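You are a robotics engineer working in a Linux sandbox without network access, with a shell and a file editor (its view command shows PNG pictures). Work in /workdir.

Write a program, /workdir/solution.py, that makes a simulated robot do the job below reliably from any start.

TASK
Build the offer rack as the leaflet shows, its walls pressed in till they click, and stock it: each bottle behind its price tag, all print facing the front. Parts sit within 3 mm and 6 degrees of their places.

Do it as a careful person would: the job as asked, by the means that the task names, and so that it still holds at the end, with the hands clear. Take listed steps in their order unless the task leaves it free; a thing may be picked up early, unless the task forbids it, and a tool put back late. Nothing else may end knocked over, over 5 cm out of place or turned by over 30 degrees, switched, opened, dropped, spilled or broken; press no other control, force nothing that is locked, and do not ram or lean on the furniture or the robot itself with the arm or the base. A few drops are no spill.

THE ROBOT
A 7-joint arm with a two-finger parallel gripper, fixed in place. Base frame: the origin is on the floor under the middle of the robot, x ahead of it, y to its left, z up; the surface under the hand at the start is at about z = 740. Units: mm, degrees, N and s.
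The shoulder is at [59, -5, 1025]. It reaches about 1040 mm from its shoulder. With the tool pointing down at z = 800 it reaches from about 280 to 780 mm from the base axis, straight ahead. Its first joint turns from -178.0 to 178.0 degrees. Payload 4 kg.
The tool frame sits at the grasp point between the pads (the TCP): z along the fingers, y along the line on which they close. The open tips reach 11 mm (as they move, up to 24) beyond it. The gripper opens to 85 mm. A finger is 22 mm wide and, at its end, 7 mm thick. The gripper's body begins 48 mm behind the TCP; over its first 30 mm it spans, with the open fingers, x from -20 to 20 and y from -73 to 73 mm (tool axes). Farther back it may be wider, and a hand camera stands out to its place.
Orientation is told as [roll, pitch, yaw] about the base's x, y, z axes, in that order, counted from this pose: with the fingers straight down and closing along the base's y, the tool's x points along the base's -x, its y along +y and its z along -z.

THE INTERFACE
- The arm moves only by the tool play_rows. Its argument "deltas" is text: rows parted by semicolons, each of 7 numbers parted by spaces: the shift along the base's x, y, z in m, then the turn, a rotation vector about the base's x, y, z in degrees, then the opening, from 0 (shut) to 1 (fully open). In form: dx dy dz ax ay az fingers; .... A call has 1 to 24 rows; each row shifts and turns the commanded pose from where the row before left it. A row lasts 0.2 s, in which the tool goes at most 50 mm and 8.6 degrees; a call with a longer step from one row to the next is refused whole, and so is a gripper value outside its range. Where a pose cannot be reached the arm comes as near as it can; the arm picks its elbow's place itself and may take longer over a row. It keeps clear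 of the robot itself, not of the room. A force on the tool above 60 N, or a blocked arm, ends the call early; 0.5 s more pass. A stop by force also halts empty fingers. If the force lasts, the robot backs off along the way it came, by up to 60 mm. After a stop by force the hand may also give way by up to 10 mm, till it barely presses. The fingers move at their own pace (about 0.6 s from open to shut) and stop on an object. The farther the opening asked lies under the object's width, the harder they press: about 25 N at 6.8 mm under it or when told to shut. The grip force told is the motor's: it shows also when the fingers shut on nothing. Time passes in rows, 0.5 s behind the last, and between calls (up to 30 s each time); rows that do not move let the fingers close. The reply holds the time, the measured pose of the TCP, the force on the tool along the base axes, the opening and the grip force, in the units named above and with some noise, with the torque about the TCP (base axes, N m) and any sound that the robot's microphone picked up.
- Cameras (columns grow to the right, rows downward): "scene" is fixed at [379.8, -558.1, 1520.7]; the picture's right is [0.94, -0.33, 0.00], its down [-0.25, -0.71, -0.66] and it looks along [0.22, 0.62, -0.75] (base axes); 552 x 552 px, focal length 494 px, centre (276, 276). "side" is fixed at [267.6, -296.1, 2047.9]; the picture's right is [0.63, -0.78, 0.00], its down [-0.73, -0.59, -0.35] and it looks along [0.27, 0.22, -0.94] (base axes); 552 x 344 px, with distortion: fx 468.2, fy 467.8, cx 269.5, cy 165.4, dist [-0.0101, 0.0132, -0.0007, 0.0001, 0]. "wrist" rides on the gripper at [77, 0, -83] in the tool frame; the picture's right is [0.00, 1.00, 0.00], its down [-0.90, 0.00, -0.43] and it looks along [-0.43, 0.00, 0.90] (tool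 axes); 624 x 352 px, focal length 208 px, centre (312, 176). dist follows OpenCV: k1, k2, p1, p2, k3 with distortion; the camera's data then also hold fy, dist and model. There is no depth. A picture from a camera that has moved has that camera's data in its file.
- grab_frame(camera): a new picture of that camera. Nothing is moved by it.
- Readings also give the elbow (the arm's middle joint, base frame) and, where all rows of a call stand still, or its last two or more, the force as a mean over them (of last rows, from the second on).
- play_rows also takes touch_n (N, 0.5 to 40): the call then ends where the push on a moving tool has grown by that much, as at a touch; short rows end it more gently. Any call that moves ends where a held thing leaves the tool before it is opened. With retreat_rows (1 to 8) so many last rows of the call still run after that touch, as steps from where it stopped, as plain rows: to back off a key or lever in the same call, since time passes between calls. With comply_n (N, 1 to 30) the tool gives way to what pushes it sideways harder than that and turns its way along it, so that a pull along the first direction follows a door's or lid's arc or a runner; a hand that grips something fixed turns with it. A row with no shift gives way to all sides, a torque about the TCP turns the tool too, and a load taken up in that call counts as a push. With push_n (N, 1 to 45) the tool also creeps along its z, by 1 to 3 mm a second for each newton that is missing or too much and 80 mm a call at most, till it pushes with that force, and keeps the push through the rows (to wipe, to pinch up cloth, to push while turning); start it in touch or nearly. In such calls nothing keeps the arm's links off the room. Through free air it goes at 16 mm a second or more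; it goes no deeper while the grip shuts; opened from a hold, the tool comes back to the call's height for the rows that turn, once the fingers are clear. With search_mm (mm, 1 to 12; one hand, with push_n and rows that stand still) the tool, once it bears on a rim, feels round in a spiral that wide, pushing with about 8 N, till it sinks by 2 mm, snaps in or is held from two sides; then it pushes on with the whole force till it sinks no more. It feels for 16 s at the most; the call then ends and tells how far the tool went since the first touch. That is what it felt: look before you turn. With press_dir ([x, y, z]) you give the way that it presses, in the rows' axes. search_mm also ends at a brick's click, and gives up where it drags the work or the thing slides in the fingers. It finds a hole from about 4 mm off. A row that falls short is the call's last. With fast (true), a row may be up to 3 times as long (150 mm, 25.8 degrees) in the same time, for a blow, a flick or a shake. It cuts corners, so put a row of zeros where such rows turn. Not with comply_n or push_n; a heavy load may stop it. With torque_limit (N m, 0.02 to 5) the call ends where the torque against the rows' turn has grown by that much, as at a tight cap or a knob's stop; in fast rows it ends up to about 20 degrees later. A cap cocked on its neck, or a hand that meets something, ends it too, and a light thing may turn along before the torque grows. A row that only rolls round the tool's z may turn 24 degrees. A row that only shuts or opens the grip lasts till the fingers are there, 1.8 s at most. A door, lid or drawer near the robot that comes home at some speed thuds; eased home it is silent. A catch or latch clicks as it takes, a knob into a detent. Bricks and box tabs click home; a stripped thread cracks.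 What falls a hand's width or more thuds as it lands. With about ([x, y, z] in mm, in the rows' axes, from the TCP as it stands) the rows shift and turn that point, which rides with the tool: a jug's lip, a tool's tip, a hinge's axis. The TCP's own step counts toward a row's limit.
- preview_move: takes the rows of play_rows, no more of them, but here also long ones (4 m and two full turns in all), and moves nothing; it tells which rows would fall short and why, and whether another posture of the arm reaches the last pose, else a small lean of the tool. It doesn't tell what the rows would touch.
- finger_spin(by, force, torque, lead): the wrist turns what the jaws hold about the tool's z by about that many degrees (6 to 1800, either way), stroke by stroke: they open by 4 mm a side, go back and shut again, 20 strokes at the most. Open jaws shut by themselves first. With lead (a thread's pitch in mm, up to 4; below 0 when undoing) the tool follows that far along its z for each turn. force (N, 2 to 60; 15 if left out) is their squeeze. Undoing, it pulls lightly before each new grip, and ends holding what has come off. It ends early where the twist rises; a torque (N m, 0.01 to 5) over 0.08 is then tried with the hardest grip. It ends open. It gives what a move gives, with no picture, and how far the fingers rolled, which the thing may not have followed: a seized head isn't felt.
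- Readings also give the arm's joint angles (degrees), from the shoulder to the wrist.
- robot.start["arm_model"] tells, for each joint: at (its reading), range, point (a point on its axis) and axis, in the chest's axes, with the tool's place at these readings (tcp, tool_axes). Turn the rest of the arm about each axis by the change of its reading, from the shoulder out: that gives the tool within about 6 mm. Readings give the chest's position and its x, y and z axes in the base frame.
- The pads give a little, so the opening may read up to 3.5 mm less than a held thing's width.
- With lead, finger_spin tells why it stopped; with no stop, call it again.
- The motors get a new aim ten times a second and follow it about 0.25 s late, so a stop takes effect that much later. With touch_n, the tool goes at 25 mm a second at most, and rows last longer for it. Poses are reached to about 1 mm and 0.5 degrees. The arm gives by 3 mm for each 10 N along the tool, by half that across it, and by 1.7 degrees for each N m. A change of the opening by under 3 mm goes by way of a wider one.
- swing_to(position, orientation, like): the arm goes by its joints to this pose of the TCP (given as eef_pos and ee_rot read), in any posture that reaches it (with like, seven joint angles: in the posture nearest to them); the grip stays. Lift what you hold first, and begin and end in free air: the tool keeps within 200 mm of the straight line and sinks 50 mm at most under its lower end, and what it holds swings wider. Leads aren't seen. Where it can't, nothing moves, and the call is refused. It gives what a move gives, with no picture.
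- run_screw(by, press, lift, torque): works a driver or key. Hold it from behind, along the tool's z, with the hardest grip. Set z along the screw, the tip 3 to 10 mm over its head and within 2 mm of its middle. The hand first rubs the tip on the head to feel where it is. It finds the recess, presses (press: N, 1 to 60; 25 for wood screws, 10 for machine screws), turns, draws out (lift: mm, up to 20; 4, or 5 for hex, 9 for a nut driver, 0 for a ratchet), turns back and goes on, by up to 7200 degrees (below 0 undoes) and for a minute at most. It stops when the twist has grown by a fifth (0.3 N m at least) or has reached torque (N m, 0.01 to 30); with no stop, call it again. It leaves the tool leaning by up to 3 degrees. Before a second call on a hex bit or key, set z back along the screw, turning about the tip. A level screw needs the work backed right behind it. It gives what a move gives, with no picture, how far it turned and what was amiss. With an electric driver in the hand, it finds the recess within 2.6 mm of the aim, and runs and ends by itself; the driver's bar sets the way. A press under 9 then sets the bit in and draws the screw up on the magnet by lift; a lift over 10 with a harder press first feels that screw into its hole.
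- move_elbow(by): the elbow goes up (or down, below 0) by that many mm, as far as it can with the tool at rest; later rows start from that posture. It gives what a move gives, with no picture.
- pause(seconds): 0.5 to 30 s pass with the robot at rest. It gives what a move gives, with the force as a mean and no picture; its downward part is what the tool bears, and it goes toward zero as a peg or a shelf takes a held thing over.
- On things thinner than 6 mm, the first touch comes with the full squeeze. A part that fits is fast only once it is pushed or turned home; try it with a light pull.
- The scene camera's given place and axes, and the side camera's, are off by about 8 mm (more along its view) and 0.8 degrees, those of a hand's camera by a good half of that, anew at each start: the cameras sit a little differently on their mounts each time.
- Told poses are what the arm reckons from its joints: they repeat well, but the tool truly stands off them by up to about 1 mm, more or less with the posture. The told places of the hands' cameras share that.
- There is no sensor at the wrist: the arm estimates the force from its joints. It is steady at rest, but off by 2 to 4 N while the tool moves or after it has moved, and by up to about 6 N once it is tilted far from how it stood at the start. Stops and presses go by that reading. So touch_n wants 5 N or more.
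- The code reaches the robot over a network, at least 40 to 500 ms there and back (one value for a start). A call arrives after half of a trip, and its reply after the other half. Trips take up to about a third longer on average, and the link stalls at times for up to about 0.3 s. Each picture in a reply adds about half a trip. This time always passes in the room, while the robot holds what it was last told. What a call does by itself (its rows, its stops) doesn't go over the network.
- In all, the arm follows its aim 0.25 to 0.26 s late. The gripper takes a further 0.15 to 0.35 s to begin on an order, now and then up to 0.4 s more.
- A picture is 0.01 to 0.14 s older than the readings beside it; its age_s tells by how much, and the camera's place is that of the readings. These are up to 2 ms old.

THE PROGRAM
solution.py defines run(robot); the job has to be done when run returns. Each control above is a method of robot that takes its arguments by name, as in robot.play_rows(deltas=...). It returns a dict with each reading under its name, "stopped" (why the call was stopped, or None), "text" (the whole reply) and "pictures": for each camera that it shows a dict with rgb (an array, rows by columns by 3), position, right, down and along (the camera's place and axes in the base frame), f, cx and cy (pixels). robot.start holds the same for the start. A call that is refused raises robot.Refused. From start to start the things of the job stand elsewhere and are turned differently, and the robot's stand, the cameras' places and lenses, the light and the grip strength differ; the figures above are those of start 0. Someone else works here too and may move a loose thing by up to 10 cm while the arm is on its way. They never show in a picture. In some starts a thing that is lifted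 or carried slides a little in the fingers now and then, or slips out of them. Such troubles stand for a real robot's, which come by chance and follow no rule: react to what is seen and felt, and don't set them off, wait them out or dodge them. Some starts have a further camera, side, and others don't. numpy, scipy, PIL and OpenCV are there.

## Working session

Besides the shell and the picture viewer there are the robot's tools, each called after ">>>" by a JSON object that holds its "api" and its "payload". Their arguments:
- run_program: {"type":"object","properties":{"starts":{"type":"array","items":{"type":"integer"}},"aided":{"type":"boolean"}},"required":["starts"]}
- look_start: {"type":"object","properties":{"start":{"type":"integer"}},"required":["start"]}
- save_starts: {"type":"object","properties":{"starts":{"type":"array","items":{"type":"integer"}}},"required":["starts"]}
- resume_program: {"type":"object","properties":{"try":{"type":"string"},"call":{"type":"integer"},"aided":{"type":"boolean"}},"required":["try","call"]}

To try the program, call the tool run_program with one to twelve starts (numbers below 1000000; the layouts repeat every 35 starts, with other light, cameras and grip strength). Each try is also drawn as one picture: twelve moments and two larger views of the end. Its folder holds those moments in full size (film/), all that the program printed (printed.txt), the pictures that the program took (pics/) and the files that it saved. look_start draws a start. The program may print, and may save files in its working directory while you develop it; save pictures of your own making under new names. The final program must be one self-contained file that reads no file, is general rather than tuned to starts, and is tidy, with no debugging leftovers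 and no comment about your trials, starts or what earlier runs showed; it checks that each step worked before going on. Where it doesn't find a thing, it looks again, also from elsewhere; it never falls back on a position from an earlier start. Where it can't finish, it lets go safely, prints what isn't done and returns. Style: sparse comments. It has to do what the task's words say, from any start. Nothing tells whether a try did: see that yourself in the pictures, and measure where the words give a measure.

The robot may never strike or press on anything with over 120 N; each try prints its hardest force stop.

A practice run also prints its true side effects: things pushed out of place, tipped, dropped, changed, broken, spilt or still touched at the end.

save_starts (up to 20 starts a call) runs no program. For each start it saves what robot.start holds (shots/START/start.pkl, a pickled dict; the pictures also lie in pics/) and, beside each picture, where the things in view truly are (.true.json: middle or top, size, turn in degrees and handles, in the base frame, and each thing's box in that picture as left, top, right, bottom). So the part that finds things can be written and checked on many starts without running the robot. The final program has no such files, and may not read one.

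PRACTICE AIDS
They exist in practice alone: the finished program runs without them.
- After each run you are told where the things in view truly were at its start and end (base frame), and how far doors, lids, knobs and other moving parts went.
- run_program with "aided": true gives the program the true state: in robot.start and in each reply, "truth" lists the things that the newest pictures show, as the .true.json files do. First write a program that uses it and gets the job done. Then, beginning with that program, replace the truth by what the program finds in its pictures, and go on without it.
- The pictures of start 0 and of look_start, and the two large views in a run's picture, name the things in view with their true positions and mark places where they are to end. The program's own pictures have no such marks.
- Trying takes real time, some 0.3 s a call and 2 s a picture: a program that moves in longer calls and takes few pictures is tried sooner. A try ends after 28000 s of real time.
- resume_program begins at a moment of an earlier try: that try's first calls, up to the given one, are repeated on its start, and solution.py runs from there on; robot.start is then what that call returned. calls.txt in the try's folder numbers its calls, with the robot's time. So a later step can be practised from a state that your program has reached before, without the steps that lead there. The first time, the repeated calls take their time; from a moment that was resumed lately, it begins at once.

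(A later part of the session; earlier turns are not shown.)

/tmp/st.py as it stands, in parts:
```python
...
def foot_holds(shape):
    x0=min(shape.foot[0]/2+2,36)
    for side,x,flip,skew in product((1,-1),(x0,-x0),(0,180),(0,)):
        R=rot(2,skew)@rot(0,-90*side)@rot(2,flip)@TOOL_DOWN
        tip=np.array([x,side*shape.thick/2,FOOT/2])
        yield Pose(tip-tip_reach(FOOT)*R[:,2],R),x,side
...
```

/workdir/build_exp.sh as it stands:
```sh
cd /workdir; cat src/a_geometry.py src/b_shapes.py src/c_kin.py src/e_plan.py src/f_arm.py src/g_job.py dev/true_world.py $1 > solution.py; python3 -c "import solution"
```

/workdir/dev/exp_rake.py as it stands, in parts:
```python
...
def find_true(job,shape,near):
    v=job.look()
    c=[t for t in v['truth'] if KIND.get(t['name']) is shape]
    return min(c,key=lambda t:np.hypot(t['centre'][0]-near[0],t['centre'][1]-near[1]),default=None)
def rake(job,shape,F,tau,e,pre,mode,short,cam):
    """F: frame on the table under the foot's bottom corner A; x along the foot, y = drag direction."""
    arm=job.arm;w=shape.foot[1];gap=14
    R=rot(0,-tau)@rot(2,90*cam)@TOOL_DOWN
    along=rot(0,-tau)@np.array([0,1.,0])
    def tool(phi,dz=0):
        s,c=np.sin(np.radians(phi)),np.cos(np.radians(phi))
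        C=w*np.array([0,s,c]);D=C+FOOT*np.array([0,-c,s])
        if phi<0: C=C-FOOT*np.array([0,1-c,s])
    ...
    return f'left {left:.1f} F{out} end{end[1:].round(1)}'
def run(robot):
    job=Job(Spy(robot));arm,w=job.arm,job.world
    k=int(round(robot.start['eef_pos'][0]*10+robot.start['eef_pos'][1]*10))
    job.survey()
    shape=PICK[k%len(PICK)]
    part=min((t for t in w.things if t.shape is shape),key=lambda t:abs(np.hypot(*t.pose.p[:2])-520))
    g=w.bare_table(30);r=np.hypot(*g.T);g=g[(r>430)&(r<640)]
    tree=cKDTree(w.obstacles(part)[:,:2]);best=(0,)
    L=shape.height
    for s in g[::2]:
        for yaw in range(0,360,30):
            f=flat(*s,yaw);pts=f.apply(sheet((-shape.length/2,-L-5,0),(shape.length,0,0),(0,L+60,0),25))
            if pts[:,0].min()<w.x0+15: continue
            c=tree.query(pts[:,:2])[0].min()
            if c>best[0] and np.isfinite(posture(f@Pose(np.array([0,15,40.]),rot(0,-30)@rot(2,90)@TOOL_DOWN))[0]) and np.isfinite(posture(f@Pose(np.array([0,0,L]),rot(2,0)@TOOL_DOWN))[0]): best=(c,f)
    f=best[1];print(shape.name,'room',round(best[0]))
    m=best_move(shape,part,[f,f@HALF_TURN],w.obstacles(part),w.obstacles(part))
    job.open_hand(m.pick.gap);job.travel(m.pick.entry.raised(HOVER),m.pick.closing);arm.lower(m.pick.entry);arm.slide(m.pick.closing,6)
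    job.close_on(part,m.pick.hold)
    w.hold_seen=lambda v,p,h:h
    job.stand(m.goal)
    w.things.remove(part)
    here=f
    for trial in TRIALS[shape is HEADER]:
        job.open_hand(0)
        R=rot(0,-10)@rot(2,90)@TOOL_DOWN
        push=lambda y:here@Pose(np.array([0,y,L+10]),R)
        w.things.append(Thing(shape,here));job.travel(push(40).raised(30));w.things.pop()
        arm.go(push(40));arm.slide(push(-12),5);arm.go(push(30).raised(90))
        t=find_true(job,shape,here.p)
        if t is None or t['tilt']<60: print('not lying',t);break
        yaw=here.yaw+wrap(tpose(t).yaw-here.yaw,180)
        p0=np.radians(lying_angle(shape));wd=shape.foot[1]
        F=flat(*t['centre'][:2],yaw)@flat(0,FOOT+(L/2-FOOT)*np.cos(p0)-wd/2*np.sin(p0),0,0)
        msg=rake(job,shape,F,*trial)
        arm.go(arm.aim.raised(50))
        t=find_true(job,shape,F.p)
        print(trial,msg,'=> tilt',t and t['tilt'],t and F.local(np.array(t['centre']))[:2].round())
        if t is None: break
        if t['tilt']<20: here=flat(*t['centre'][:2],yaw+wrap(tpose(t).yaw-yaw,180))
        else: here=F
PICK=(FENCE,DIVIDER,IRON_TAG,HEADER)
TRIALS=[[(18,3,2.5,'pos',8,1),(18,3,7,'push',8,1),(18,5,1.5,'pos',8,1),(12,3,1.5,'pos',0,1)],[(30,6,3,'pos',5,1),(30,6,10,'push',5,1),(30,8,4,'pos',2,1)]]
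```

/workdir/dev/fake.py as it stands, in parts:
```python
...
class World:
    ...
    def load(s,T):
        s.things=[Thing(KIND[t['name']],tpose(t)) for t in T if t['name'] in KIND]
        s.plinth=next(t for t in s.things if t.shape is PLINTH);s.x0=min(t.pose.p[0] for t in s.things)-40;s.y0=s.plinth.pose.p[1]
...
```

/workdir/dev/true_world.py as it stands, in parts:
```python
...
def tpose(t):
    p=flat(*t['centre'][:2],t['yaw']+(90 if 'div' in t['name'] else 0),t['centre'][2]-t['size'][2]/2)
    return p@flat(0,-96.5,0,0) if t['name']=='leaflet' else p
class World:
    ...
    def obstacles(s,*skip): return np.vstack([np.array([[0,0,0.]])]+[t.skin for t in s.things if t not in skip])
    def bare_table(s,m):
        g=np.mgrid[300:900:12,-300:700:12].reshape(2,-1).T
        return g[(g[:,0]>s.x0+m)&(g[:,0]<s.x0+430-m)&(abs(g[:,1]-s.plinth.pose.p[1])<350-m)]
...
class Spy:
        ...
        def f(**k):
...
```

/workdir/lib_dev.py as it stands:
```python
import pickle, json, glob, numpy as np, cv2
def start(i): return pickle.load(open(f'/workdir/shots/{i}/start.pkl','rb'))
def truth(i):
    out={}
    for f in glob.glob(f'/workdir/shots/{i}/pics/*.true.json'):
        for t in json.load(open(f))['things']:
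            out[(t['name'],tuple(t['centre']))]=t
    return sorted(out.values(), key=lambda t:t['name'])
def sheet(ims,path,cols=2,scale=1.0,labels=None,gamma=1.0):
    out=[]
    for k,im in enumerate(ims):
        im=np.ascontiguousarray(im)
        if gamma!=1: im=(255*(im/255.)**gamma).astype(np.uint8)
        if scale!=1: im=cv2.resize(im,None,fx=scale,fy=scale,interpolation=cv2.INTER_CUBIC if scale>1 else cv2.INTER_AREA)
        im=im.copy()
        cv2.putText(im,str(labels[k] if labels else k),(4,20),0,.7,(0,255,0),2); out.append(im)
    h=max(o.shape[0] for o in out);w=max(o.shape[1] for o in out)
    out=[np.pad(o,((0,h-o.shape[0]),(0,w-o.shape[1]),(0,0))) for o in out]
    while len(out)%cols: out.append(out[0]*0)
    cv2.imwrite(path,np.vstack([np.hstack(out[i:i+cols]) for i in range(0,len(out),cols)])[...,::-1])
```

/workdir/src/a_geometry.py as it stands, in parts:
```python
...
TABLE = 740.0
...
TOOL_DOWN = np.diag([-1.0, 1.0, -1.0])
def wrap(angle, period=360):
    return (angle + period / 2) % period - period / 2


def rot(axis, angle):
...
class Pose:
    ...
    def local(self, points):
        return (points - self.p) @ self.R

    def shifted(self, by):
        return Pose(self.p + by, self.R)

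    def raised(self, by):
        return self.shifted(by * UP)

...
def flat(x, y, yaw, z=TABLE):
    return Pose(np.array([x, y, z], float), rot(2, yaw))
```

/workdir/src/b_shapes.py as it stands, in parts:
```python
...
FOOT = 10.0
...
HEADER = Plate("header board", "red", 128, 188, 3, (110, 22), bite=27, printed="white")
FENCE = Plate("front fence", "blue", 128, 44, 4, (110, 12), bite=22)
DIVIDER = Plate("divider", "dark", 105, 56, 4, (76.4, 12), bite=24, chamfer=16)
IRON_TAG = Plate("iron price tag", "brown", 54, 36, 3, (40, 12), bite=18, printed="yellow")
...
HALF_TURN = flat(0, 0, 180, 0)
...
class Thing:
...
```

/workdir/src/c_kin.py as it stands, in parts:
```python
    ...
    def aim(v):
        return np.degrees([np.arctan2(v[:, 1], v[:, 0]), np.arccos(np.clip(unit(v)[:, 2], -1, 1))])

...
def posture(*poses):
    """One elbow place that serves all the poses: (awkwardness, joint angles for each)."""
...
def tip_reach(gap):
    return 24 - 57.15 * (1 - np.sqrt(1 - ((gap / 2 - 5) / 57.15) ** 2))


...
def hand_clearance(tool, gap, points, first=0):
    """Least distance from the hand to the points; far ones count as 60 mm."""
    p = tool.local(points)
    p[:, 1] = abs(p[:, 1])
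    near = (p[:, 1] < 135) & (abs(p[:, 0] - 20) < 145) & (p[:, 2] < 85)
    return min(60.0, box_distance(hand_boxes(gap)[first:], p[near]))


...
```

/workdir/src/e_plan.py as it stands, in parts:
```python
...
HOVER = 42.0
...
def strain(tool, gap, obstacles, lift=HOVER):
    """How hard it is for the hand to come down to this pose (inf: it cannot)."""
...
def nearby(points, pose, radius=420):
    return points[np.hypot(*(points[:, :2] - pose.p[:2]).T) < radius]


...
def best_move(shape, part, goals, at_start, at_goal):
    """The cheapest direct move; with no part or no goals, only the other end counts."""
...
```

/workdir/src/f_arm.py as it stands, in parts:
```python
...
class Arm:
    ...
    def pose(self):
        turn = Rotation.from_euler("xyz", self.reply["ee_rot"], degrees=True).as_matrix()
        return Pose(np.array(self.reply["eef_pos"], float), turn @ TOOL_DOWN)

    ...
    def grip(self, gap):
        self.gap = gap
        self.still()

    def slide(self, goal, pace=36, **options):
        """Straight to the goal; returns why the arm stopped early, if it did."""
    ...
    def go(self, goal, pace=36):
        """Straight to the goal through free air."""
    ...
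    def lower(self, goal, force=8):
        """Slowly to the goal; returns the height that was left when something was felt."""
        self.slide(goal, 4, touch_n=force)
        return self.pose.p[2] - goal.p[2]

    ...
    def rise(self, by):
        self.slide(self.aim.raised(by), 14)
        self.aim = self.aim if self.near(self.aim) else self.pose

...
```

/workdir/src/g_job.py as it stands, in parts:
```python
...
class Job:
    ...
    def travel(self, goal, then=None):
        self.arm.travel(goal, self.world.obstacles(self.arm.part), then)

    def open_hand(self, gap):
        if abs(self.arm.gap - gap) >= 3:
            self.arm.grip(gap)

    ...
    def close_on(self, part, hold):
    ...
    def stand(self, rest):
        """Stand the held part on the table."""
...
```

```bash
cd /workdir && python3 - <<'EOF'
s=open('dev/exp_rake.py').read()
i=s.index("def rake(job"); j=s.index("def run(robot)")
new='''def foot_holds(shape):
    x0=min(shape.foot[0]/2+2,36)
    for side,x,flip,skew in product((1,-1),(x0,-x0),(0,180),SKEW):
        R=rot(2,skew)@rot(0,-90*side)@rot(2,flip)@TOOL_DOWN
        tip=np.array([x,side*(shape.thick/2+11*abs(np.sin(np.radians(skew)))),FOOT/2])
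        yield Pose(tip-tip_reach(FOOT)*R[:,2],R),x
SKEW=(0,)
def right(job,part):
    arm,w,shape=job.arm,job.world,part.shape
    ob=w.obstacles(part);best=(np.inf,)
    for hold,x in foot_holds(shape):
        tool=part.pose@hold
        if tool.R[2,2]>-0.7: continue
        c=strain(tool.raised(4),24,ob)
        if not np.isfinite(c): continue
        for b in [t for t in w.things if isinstance(t.shape,Bottle)]:
            near=nearby(w.obstacles(part,b),b.pose)
            for yaw in range(0,360,20):
                rest=flat(*b.pose.p[:2],yaw,TABLE+85)@flat(np.sign(x)*(36-abs(x)),0,0,0)
                t=rest@hold
                cc=c+posture(t,t.raised(30),t.shifted(-40*t.R[:,2]))[0]
                if cc<best[0]:
                    cl=hand_clearance(t,20,near)
                    cc+=12*max(0,1-cl/24)**2 if cl>4 else np.inf
                    if t.p[1]-330*t.R[1,2]<w.plinth.pose.p[1]-400: cc+=5
                    if cc<best[0]: best=(cc,hold,rest,b)
    c,hold,rest,b=best
    tool=part.pose@hold
    job.open_hand(24);job.travel(tool.raised(HOVER),tool);arm.go(tool.raised(15))
    left=arm.lower(tool.raised(-5),5)-5
    arm.grip(0);g=arm.opening
    arm.part,arm.hold=part,hold
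    shape.width,old=FOOT,shape.width
    try:
        arm.rise(HOVER)
        t=find_true(job,shape,tool.p);m1=f"lifted tilt {t and t['tilt']} gap {g} {arm.opening}"
        goal=rest@hold
        job.travel(goal.raised(30),goal)
        t=find_true(job,shape,rest.p);m2=f"over {t and t['tilt']} {t and rest.local(np.array(t['centre'])).round()-(0,0,30+shape.height/2)}"
        l2=arm.lower(goal.raised(-8),5)-8
        arm.part=None;arm.grip(22)
        arm.slide(arm.aim.shifted(-40*arm.aim.R[:,2]),6)
    finally: shape.width=old
    t=find_true(job,shape,rest.p)
    print(f"c {c:.1f} left {left:.1f} {m1} {m2} l2 {l2:.1f} => {t and t['tilt']} {t and rest.local(np.array(t['centre'])).round()-(0,0,shape.height/2)}")
    part.pose=tpose(t) if t and t['tilt']<5 else None
'''
s=s[:i]+new+s[j:]
i=s.index("    w.things.remove(part)")
s=s[:i]+'''    w.things.remove(part)
    here=f
    global SKEW
    for trial in ((0,),(20,-20)):
        SKEW=trial
        job.open_hand(0)
        R=rot(0,-10)@rot(2,90)@TOOL_DOWN
        push=lambda y:here@Pose(np.array([0,y,L+10]),R)
        w.things.append(Thing(shape,here));job.travel(push(40).raised(30));w.things.pop()
        arm.go(push(40));arm.slide(push(-12),5);arm.go(push(30).raised(90))
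        t=find_true(job,shape,here.p)
        if t is None or t['tilt']<60: print('not lying',t);break
        yaw=here.yaw+wrap(tpose(t).yaw-here.yaw,180)
        R=rot(2,yaw)@rot(0,t['tilt'])
        part.pose=Pose(np.array(t['centre'])-R[:,2]*L/2,R);w.things.append(part)
        right(job,part)
        if part.pose is None: break
        m=best_move(shape,part,[f,f@HALF_TURN],w.obstacles(part),w.obstacles(part))
        job.open_hand(m.pick.gap);job.travel(m.pick.entry.raised(HOVER),m.pick.closing);arm.lower(m.pick.entry);arm.slide(m.pick.closing,6)
        job.close_on(part,m.pick.hold)
        job.stand(m.goal);w.things.remove(part)
PICK=(FENCE,DIVIDER,IRON_TAG,HEADER)
'''
s=s.replace("""    g=w.bare_table(30);r=np.hypot(*g.T);g=g[(r>430)&(r<640)]""","""    g=w.bare_table(0);r=np.hypot(*g.T);g=g[(r>430)&(r<690)]""")
open('dev/exp_right.py','w').write(s)
EOF
sh build_exp.sh dev/exp_right.py
```

```text
(no output)
```

>>> {"api": "run_program", "payload": {"starts": [31,4,23,6,16,33], "aided": true}}

```text
start 31: the program ran to its end; ended at 244 s after 111 calls; force stops 0; side effects: none; picture: runs/012_start31/film.png
truly, at the start (base frame, mm): rack plinth middle [489.0, 193.0, 751.0], turned 105.0 degrees; brown price tag middle [323.0, -69.0, 758.0], turned -60.0 degrees; small iron bottle middle [477.0, 47.0, 782.0], turned -58.0 degrees; small iron bottle middle [542.0, -64.0, 782.0], turned 70.0 degrees; purple price tag middle [303.0, 10.0, 758.0], turned -114.0 degrees; small lutein bottle middle [411.0, -69.0, 782.0], turned -107.0 degrees; small lutein bottle middle [571.0, 30.0, 782.0], turned 113.0 degrees; grey divider middle [362.0, 322.0, 768.0], turned -82.0 degrees; grey divider middle [514.0, 313.0, 768.0], turned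 -86.0 degrees; grey divider middle [463.0, 513.0, 768.0], turned -107.0 degrees; blue front fence middle [503.0, 405.0, 762.0], turned -87.0 degrees; red header board middle [594.0, 458.0, 834.0], turned -91.0 degrees; long post middle [519.0, -290.0, 809.0], turned -90.0 degrees; short post middle [434.0, -290.0, 784.0], turned -90.0 degrees; brass bearing middle [344.0, -290.0, 745.0], turned 90.0 degrees; round offer sign middle [614.0, -290.0, 762.0], turned -90.0 degrees
truly, at the end (base frame, mm): rack plinth middle [489.0, 193.0, 751.0], turned 105.0 degrees; brown price tag middle [323.0, -69.0, 758.0], turned -60.0 degrees; small iron bottle middle [477.0, 47.0, 782.0], turned -58.0 degrees; small iron bottle middle [542.0, -64.0, 782.0], turned 70.0 degrees; purple price tag middle [303.0, 10.0, 758.0], turned -114.0 degrees; small lutein bottle middle [411.0, -69.0, 782.0], turned -107.0 degrees; small lutein bottle middle [571.0, 30.0, 782.0], turned 113.0 degrees; grey divider middle [362.0, 322.0, 768.0], turned -82.0 degrees; grey divider middle [514.0, 313.0, 768.0], turned -86.0 degrees; grey divider middle [463.0, 513.0, 768.0], turned -107.0 degrees; blue front fence middle [672.0, -144.0, 762.0], turned 60.0 degrees; red header board middle [594.0, 458.0, 834.0], turned -91.0 degrees; round offer sign middle [614.0, -290.0, 762.0], turned -90.0 degrees; long post middle [519.0, -290.0, 809.0], turned -90.0 degrees; short post middle [434.0, -290.0, 784.0], turned -90.0 degrees; blue turntable middle [554.0, -425.0, 759.0], turned -70.0 degrees
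front fence room 67
c 1.0 left -0.3 lifted tilt 97 gap 10.0 10.0 over 1 [-2. -1.  0.] l2 0.0 => 0 [-1. -2.  0.]
c 0.7 left -0.9 lifted tilt 98 gap 10.0 10.0 over 1 [ 0.  0. -1.] l2 -0.6 => 0 [0. 0. 0.]

start 4: the program crashed; ended at 164 s after 84 calls; force stops 0; side effects: none; picture: runs/012_start4/film.png
truly, at the start (base frame, mm): rack plinth middle [577.0, 318.0, 751.0], turned 110.0 degrees; brown price tag middle [419.0, 17.0, 758.0], turned -85.0 degrees; small iron bottle middle [461.0, 163.0, 782.0], turned -95.0 degrees; small iron bottle middle [688.0, 158.0, 782.0], turned -113.0 degrees; purple price tag middle [395.0, 234.0, 758.0], turned -140.0 degrees; small lutein bottle middle [475.0, 87.0, 782.0], turned 16.0 degrees; small lutein bottle middle [583.0, 106.0, 782.0], turned -129.0 degrees; grey divider middle [398.0, 451.0, 768.0], turned -111.0 degrees; grey divider middle [399.0, 557.0, 768.0], turned -87.0 degrees; grey divider middle [436.0, 626.0, 768.0], turned -67.0 degrees; blue front fence middle [576.0, 466.0, 762.0], turned -16.0 degrees; red header board middle [540.0, 590.0, 834.0], turned -67.0 degrees
truly, at the end (base frame, mm): rack plinth middle [577.0, 318.0, 751.0], turned 110.0 degrees; brown price tag middle [419.0, 17.0, 758.0], turned -85.0 degrees; small iron bottle middle [461.0, 163.0, 782.0], turned -95.0 degrees; small iron bottle middle [688.0, 158.0, 782.0], turned -113.0 degrees; purple price tag middle [395.0, 234.0, 758.0], turned -140.0 degrees; small lutein bottle middle [475.0, 87.0, 782.0], turned 16.0 degrees; small lutein bottle middle [583.0, 106.0, 782.0], turned -129.0 degrees; grey divider middle [677.0, -54.0, 744.0], turned 107.0 degrees; grey divider middle [399.0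, 557.0, 768.0], turned -87.0 degrees; grey divider middle [436.0, 626.0, 768.0], turned -67.0 degrees; blue front fence middle [576.0, 466.0, 762.0], turned -16.0 degrees; red header board middle [540.0, 590.0, 834.0], turned -67.0 degrees; long post middle [569.0, -140.0, 809.0], turned -90.0 degrees; round offer sign middle [664.0, -140.0, 762.0], turned -90.0 degrees; short post middle [484.0, -140.0, 784.0], turned -90.0 degrees; blue turntable middle [604.0, -275.0, 759.0], turned -70.0 degrees
divider room 70
c 0.3 left 0.9 lifted tilt 95 gap 10.0 10.0 over 0 [1. 1. 0.] l2 -0.5 => 0 [1. 1. 0.]
Traceback (most recent call last):
  File "solution.py", line 1182, in run
    right(job,part)
    ~~~~~^^^^^^^^^^
  File "solution.py", line 1134, in right
    arm.rise(HOVER)
    ~~~~~~~~^^^^^^^
  File "solution.py", line 692, in rise
    self.slide(self.aim.raised(by), 14)
    ~~~~~~~~~~^^^^^^^^^^^^^^^^^^^^^^^^^
  File "solution.py", line 662, in slide
    if self.rows([step] * rows, **options):
       ~~~~~~~~~^^^^^^^^^^^^^^^^^^^^^^^^^^
  File "solution.py", line 643, in rows
    self.note(self.robot.play_rows(deltas=text, **options))
    ~~~~~~~~~^^^^^^^^^^^^^^^^^^^^^^^^^^^^^^^^^^^^^^^^^^^^^^
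  File "solution.py", line 639, in note
    raise Mishap(f"the {name} slipped out of the fingers")
<run_path>.Mishap: the divider slipped out of the fingers

start 23: the program crashed; ended at 187 s after 83 calls; force stops 0; side effects: none; picture: runs/012_start23/film.png
truly, at the start (base frame, mm): rack plinth middle [549.0, 171.0, 751.0], turned 87.0 degrees; brown price tag middle [293.0, -74.0, 758.0], turned -104.0 degrees; small iron bottle middle [422.0, -34.0, 782.0], turned 72.0 degrees; small iron bottle middle [536.0, -130.0, 782.0], turned -122.0 degrees; purple price tag middle [339.0, -70.0, 758.0], turned -89.0 degrees; small lutein bottle middle [416.0, -120.0, 782.0], turned -147.0 degrees; small lutein bottle middle [637.0, 24.0, 782.0], turned -113.0 degrees; grey divider middle [362.0, 283.0, 768.0], turned -108.0 degrees; grey divider middle [365.0, 365.0, 768.0], turned -82.0 degrees; grey divider middle [341.0, 421.0, 768.0], turned -98.0 degrees; blue front fence middle [500.0, 341.0, 762.0], turned -78.0 degrees; red header board middle [575.0, 351.0, 834.0], turned -107.0 degrees; long post middle [519.0, -340.0, 809.0], turned -90.0 degrees; short post middle [434.0, -340.0, 784.0], turned -90.0 degrees; round offer sign middle [614.0, -340.0, 762.0], turned -90.0 degrees; brass bearing middle [344.0, -340.0, 745.0], turned 90.0 degrees
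truly, at the end (base frame, mm): rack plinth middle [549.0, 171.0, 751.0], turned 87.0 degrees; brown price tag middle [383.0, 533.0, 745.0], turned -111.0 degrees; small iron bottle middle [422.0, -34.0, 782.0], turned 72.0 degrees; small iron bottle middle [536.0, -130.0, 782.0], turned -122.0 degrees; purple price tag middle [339.0, -70.0, 758.0], turned -89.0 degrees; small lutein bottle middle [416.0, -120.0, 782.0], turned -147.0 degrees; small lutein bottle middle [637.0, 24.0, 782.0], turned -113.0 degrees; grey divider middle [362.0, 283.0, 768.0], turned -108.0 degrees; grey divider middle [365.0, 365.0, 768.0], turned -82.0 degrees; grey divider middle [341.0, 421.0, 768.0], turned -98.0 degrees; blue front fence middle [500.0, 341.0, 762.0], turned -78.0 degrees; red header board middle [575.0, 351.0, 834.0], turned -107.0 degrees
iron price tag room 68
c 0.2 left -0.8 lifted tilt 100 gap 10.1 10.1 over 0 [ 0. -0. -1.] l2 0.0 => 0 [ 0. -0.  0.]
Traceback (most recent call last):
  File "solution.py", line 1182, in run
    right(job,part)
    ~~~~~^^^^^^^^^^
  File "solution.py", line 1134, in right
    arm.rise(HOVER)
    ~~~~~~~~^^^^^^^
  File "solution.py", line 692, in rise
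    self.slide(self.aim.raised(by), 14)
    ~~~~~~~~~~^^^^^^^^^^^^^^^^^^^^^^^^^
  File "solution.py", line 662, in slide
    if self.rows([step] * rows, **options):
       ~~~~~~~~~^^^^^^^^^^^^^^^^^^^^^^^^^^
  File "solution.py", line 643, in rows
    self.note(self.robot.play_rows(deltas=text, **options))
    ~~~~~~~~~^^^^^^^^^^^^^^^^^^^^^^^^^^^^^^^^^^^^^^^^^^^^^^
  File "solution.py", line 639, in note
    raise Mishap(f"the {name} slipped out of the fingers")
<run_path>.Mishap: the iron price tag slipped out of the fingers

start 6: the program ran to its end; ended at 266 s after 118 calls; force stops 0; side effects: none; picture: runs/012_start6/film.png
truly, at the start (base frame, mm): rack plinth middle [635.0, 285.0, 751.0], turned -129.0 degrees; brown price tag middle [464.0, 141.0, 758.0], turned -88.0 degrees; small iron bottle middle [584.0, 113.0, 782.0], turned -146.0 degrees; small iron bottle middle [731.0, -1.0, 782.0], turned -127.0 degrees; purple price tag middle [496.0, 59.0, 758.0], turned -119.0 degrees; small lutein bottle middle [597.0, -32.0, 782.0], turned -5.0 degrees; small lutein bottle middle [662.0, 124.0, 782.0], turned -91.0 degrees; grey divider middle [525.0, 436.0, 768.0], turned -84.0 degrees; grey divider middle [495.0, 494.0, 768.0], turned -61.0 degrees; grey divider middle [550.0, 546.0, 768.0], turned -90.0 degrees; blue front fence middle [598.0, 614.0, 762.0], turned 159.0 degrees; red header board middle [664.0, 478.0, 834.0], turned -60.0 degrees
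truly, at the end (base frame, mm): rack plinth middle [635.0, 285.0, 751.0], turned -129.0 degrees; brown price tag middle [464.0, 141.0, 758.0], turned -88.0 degrees; small iron bottle middle [584.0, 113.0, 782.0], turned -146.0 degrees; small iron bottle middle [731.0, -1.0, 782.0], turned -127.0 degrees; purple price tag middle [496.0, 59.0, 758.0], turned -119.0 degrees; small lutein bottle middle [597.0, -32.0, 782.0], turned -5.0 degrees; small lutein bottle middle [662.0, 124.0, 782.0], turned -91.0 degrees; grey divider middle [525.0, 436.0, 768.0], turned -84.0 degrees; grey divider middle [495.0, 494.0, 768.0], turned -61.0 degrees; grey divider middle [550.0, 546.0, 768.0], turned -90.0 degrees; blue front fence middle [598.0, 614.0, 762.0], turned 159.0 degrees; red header board middle [504.0, -35.0, 834.0], turned -180.0 degrees; short post middle [584.0, -190.0, 784.0], turned -89.0 degrees; brass bearing middle [494.0, -190.0, 745.0], turned 90.0 degrees; long post middle [669.0, -190.0, 809.0], turned -90.0 degrees; orange turntable middle [529.0, -325.0, 759.0], turned -90.0 degrees
header board room 5
c 2.5 left 0.3 lifted tilt 91 gap 10.1 10.1 over 0 [-1. -3. -2.] l2 0.8 => 0 [-0. -4.  0.]
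c 1.7 left 0.3 lifted tilt 90 gap 10.1 10.1 over 0 [ 0. -4. -1.] l2 1.1 => 0 [-0. -5.  0.]

start 16: the program ran to its end; ended at 215 s after 104 calls; force stops 0; side effects: none; picture: runs/012_start16/film.png
truly, at the start (base frame, mm): rack plinth middle [739.0, 227.0, 751.0], turned -101.0 degrees; brown price tag middle [496.0, -73.0, 758.0], turned -64.0 degrees; small iron bottle middle [581.0, 26.0, 782.0], turned 89.0 degrees; small iron bottle middle [770.0, -97.0, 782.0], turned -134.0 degrees; purple price tag middle [451.0, 95.0, 758.0], turned 101.0 degrees; small lutein bottle middle [653.0, -116.0, 782.0], turned -87.0 degrees; small lutein bottle middle [739.0, 16.0, 782.0], turned -112.0 degrees; grey divider middle [502.0, 334.0, 768.0], turned -87.0 degrees; grey divider middle [572.0, 379.0, 768.0], turned -88.0 degrees; grey divider middle [482.0, 480.0, 768.0], turned -114.0 degrees; blue front fence middle [537.0, 149.0, 762.0], turned -92.0 degrees; red header board middle [705.0, 431.0, 834.0], turned -71.0 degrees
truly, at the end (base frame, mm): rack plinth middle [739.0, 227.0, 751.0], turned -101.0 degrees; brown price tag middle [496.0, -73.0, 758.0], turned -64.0 degrees; small iron bottle middle [581.0, 26.0, 782.0], turned 89.0 degrees; small iron bottle middle [770.0, -97.0, 782.0], turned -134.0 degrees; purple price tag middle [451.0, 95.0, 758.0], turned 101.0 degrees; small lutein bottle middle [653.0, -116.0, 782.0], turned -87.0 degrees; small lutein bottle middle [739.0, 16.0, 782.0], turned -112.0 degrees; grey divider middle [500.0, 357.0, 749.0], turned -99.0 degrees; grey divider middle [572.0, 381.0, 768.0], turned -93.0 degrees; grey divider middle [482.0, 480.0, 768.0], turned -114.0 degrees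; blue front fence middle [576.0, 150.0, 744.0], turned -92.0 degrees; red header board middle [493.0, 155.0, 840.0], turned -180.0 degrees
header board room 3
c 1.0 left -4.3 lifted tilt 89 gap 10.1 10.1 over 1 [-0.  4.  0.] l2 0.3 => 0 [0. 2. 0.]
c 1.2 left -1.1 lifted tilt 89 gap 10.1 10.1 over 0 [-2.  1. -1.] l2 -0.1 => 0 [-1.  0.  0.]

start 33: the program ran to its end; ended at 224 s after 107 calls; force stops 0; side effects: none; picture: runs/012_start33/film.png
truly, at the start (base frame, mm): rack plinth middle [413.0, 231.0, 751.0], turned -88.0 degrees; brown price tag middle [373.0, -32.0, 758.0], turned -105.0 degrees; small iron bottle middle [479.0, 77.0, 782.0], turned 160.0 degrees; small iron bottle middle [700.0, 37.0, 782.0], turned -121.0 degrees; purple price tag middle [373.0, 109.0, 758.0], turned -99.0 degrees; small lutein bottle middle [520.0, -14.0, 782.0], turned -146.0 degrees; small lutein bottle middle [612.0, 81.0, 782.0], turned -51.0 degrees; grey divider middle [393.0, 343.0, 768.0], turned -98.0 degrees; grey divider middle [467.0, 402.0, 768.0], turned -96.0 degrees; grey divider middle [474.0, 503.0, 768.0], turned -98.0 degrees; blue front fence middle [596.0, 263.0, 762.0], turned 49.0 degrees; red header board middle [588.0, 409.0, 834.0], turned -105.0 degrees; short post middle [484.0, -240.0, 784.0], turned -90.0 degrees; long post middle [569.0, -240.0, 809.0], turned -90.0 degrees; brass bearing middle [394.0, -240.0, 745.0], turned 90.0 degrees
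truly, at the end (base frame, mm): rack plinth middle [413.0, 231.0, 751.0], turned -88.0 degrees; brown price tag middle [373.0, -32.0, 758.0], turned -105.0 degrees; small iron bottle middle [479.0, 77.0, 782.0], turned 160.0 degrees; small iron bottle middle [700.0, 37.0, 782.0], turned -121.0 degrees; purple price tag middle [373.0, 109.0, 758.0], turned -99.0 degrees; small lutein bottle middle [520.0, -14.0, 782.0], turned -146.0 degrees; small lutein bottle middle [612.0, 81.0, 782.0], turned -51.0 degrees; grey divider middle [393.0, 343.0, 768.0], turned -98.0 degrees; grey divider middle [467.0, 402.0, 768.0], turned -96.0 degrees; grey divider middle [474.0, 503.0, 768.0], turned -98.0 degrees; blue front fence middle [647.0, -108.0, 762.0], turned 150.0 degrees; red header board middle [588.0, 409.0, 834.0], turned -105.0 degrees; round offer sign middle [664.0, -240.0, 762.0], turned -90.0 degrees; long post middle [569.0, -240.0, 809.0], turned -90.0 degrees; short post middle [484.0, -240.0, 784.0], turned -90.0 degrees; blue turntable middle [604.0, -375.0, 759.0], turned -70.0 degrees
front fence room 70
c 3.4 left 0.3 lifted tilt 97 gap 10.1 10.1 over 1 [-1.  0. -1.] l2 0.1 => 0 [-1. -1.  0.]
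c 1.7 left -0.0 lifted tilt 96 gap 10.1 10.1 over 2 [ 0.  1. -1.] l2 0.5 => 0 [0. 0. 0.]
```

```bash
cd /workdir && cat >> lib_dev.py <<'EOF'
def rec(run): return pickle.load(open(f'/workdir/runs/{run}/rec.pkl','rb'))
EOF
python3 - <<'EOF'
from lib_dev import *
ims=[];lab=[]
for s in range(101,113):
    R=rec(f'010_start{s}');k=(4,1,4)[s%3];ims.append(R[k]['pic']['rgb'][:270]);lab.append(f'{s}/{k}')
sheet(ims,'/tmp/a.png',3,1.0,lab)
EOF
```

```text
(no output)
```

View /tmp/a.png

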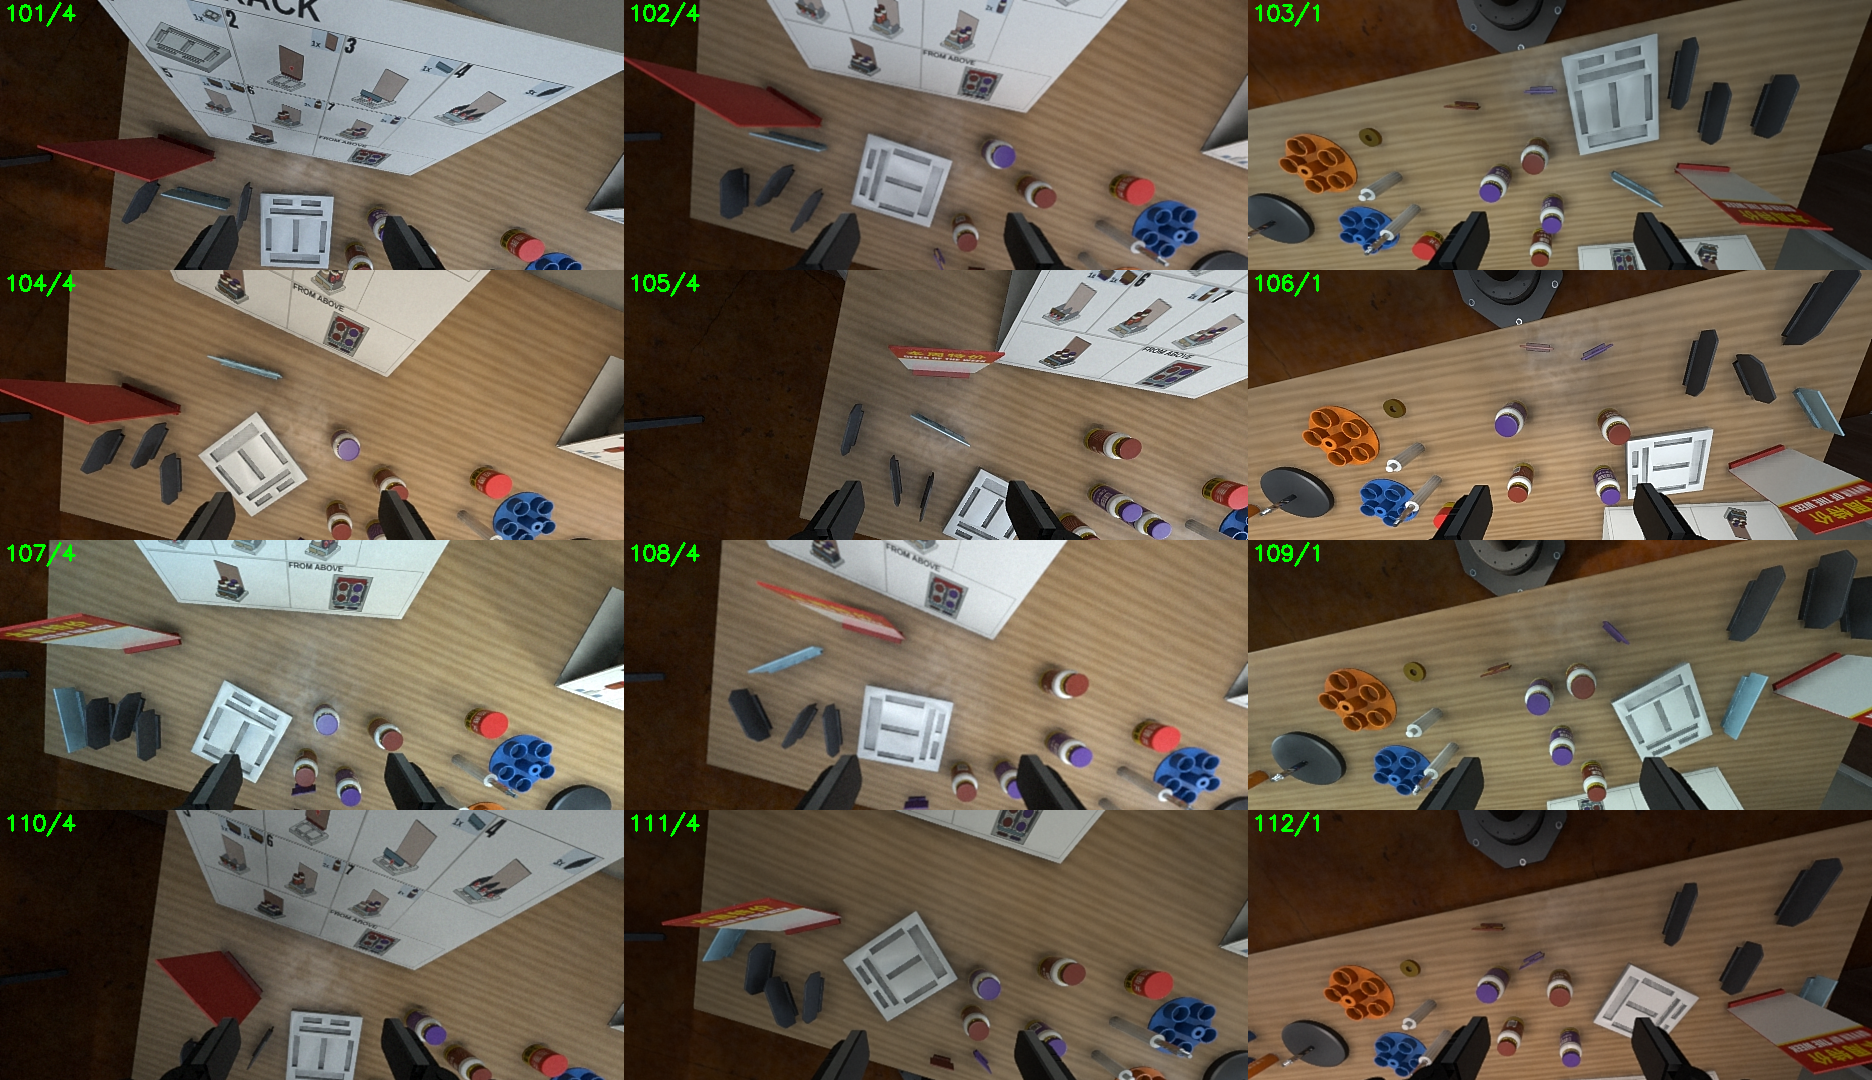

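```bash
cd /workdir && python3 - <<'EOF'
from lib_dev import *
import collections
print(collections.Counter((tuple(sorted(start(i)['pictures']['wrist'].keys())),start(i)['pictures']['wrist']['rgb'].shape) for i in range(35)))
print(sorted({(round(start(i)['pictures']['wrist']['f']),start(i)['pictures']['wrist']['cx']) for i in range(35)}))
R=rec('010_start104');print([(k,v['part']) for k,v in enumerate(R) if v['part']])
ims=[];lab=[]
for s,ks in ((104,None),(110,None)):
    R=rec(f'010_start{s}');seen=set()
    for k,v in enumerate(R):
        if v['part'] and (s==104 and k<50 or s==110 and k>44 and len(ims)<12): ims.append(v['pic']['rgb'][:300,112:512]);lab.append(f"{s}/{k} {v['part'][:12]}")
sheet(ims[:12],'/tmp/a.png',4,1.15,lab)
EOF
```

```text
Counter({(('age_s', 'along', 'cx', 'cy', 'down', 'f', 'position', 'rgb', 'right'), (352, 624, 3)): 35})
[(208, 312.0)]
[(13, 'header board'), (14, 'header board'), (24, 'header board'), (30, 'front fence'), (36, 'divider'), (42, 'divider'), (48, 'divider'), (54, 'iron price tag'), (60, 'lutein price tag'), (66, 'iron bottle'), (72, 'iron bottle'), (78, 'lutein bottle'), (84, 'lutein bottle')]
```

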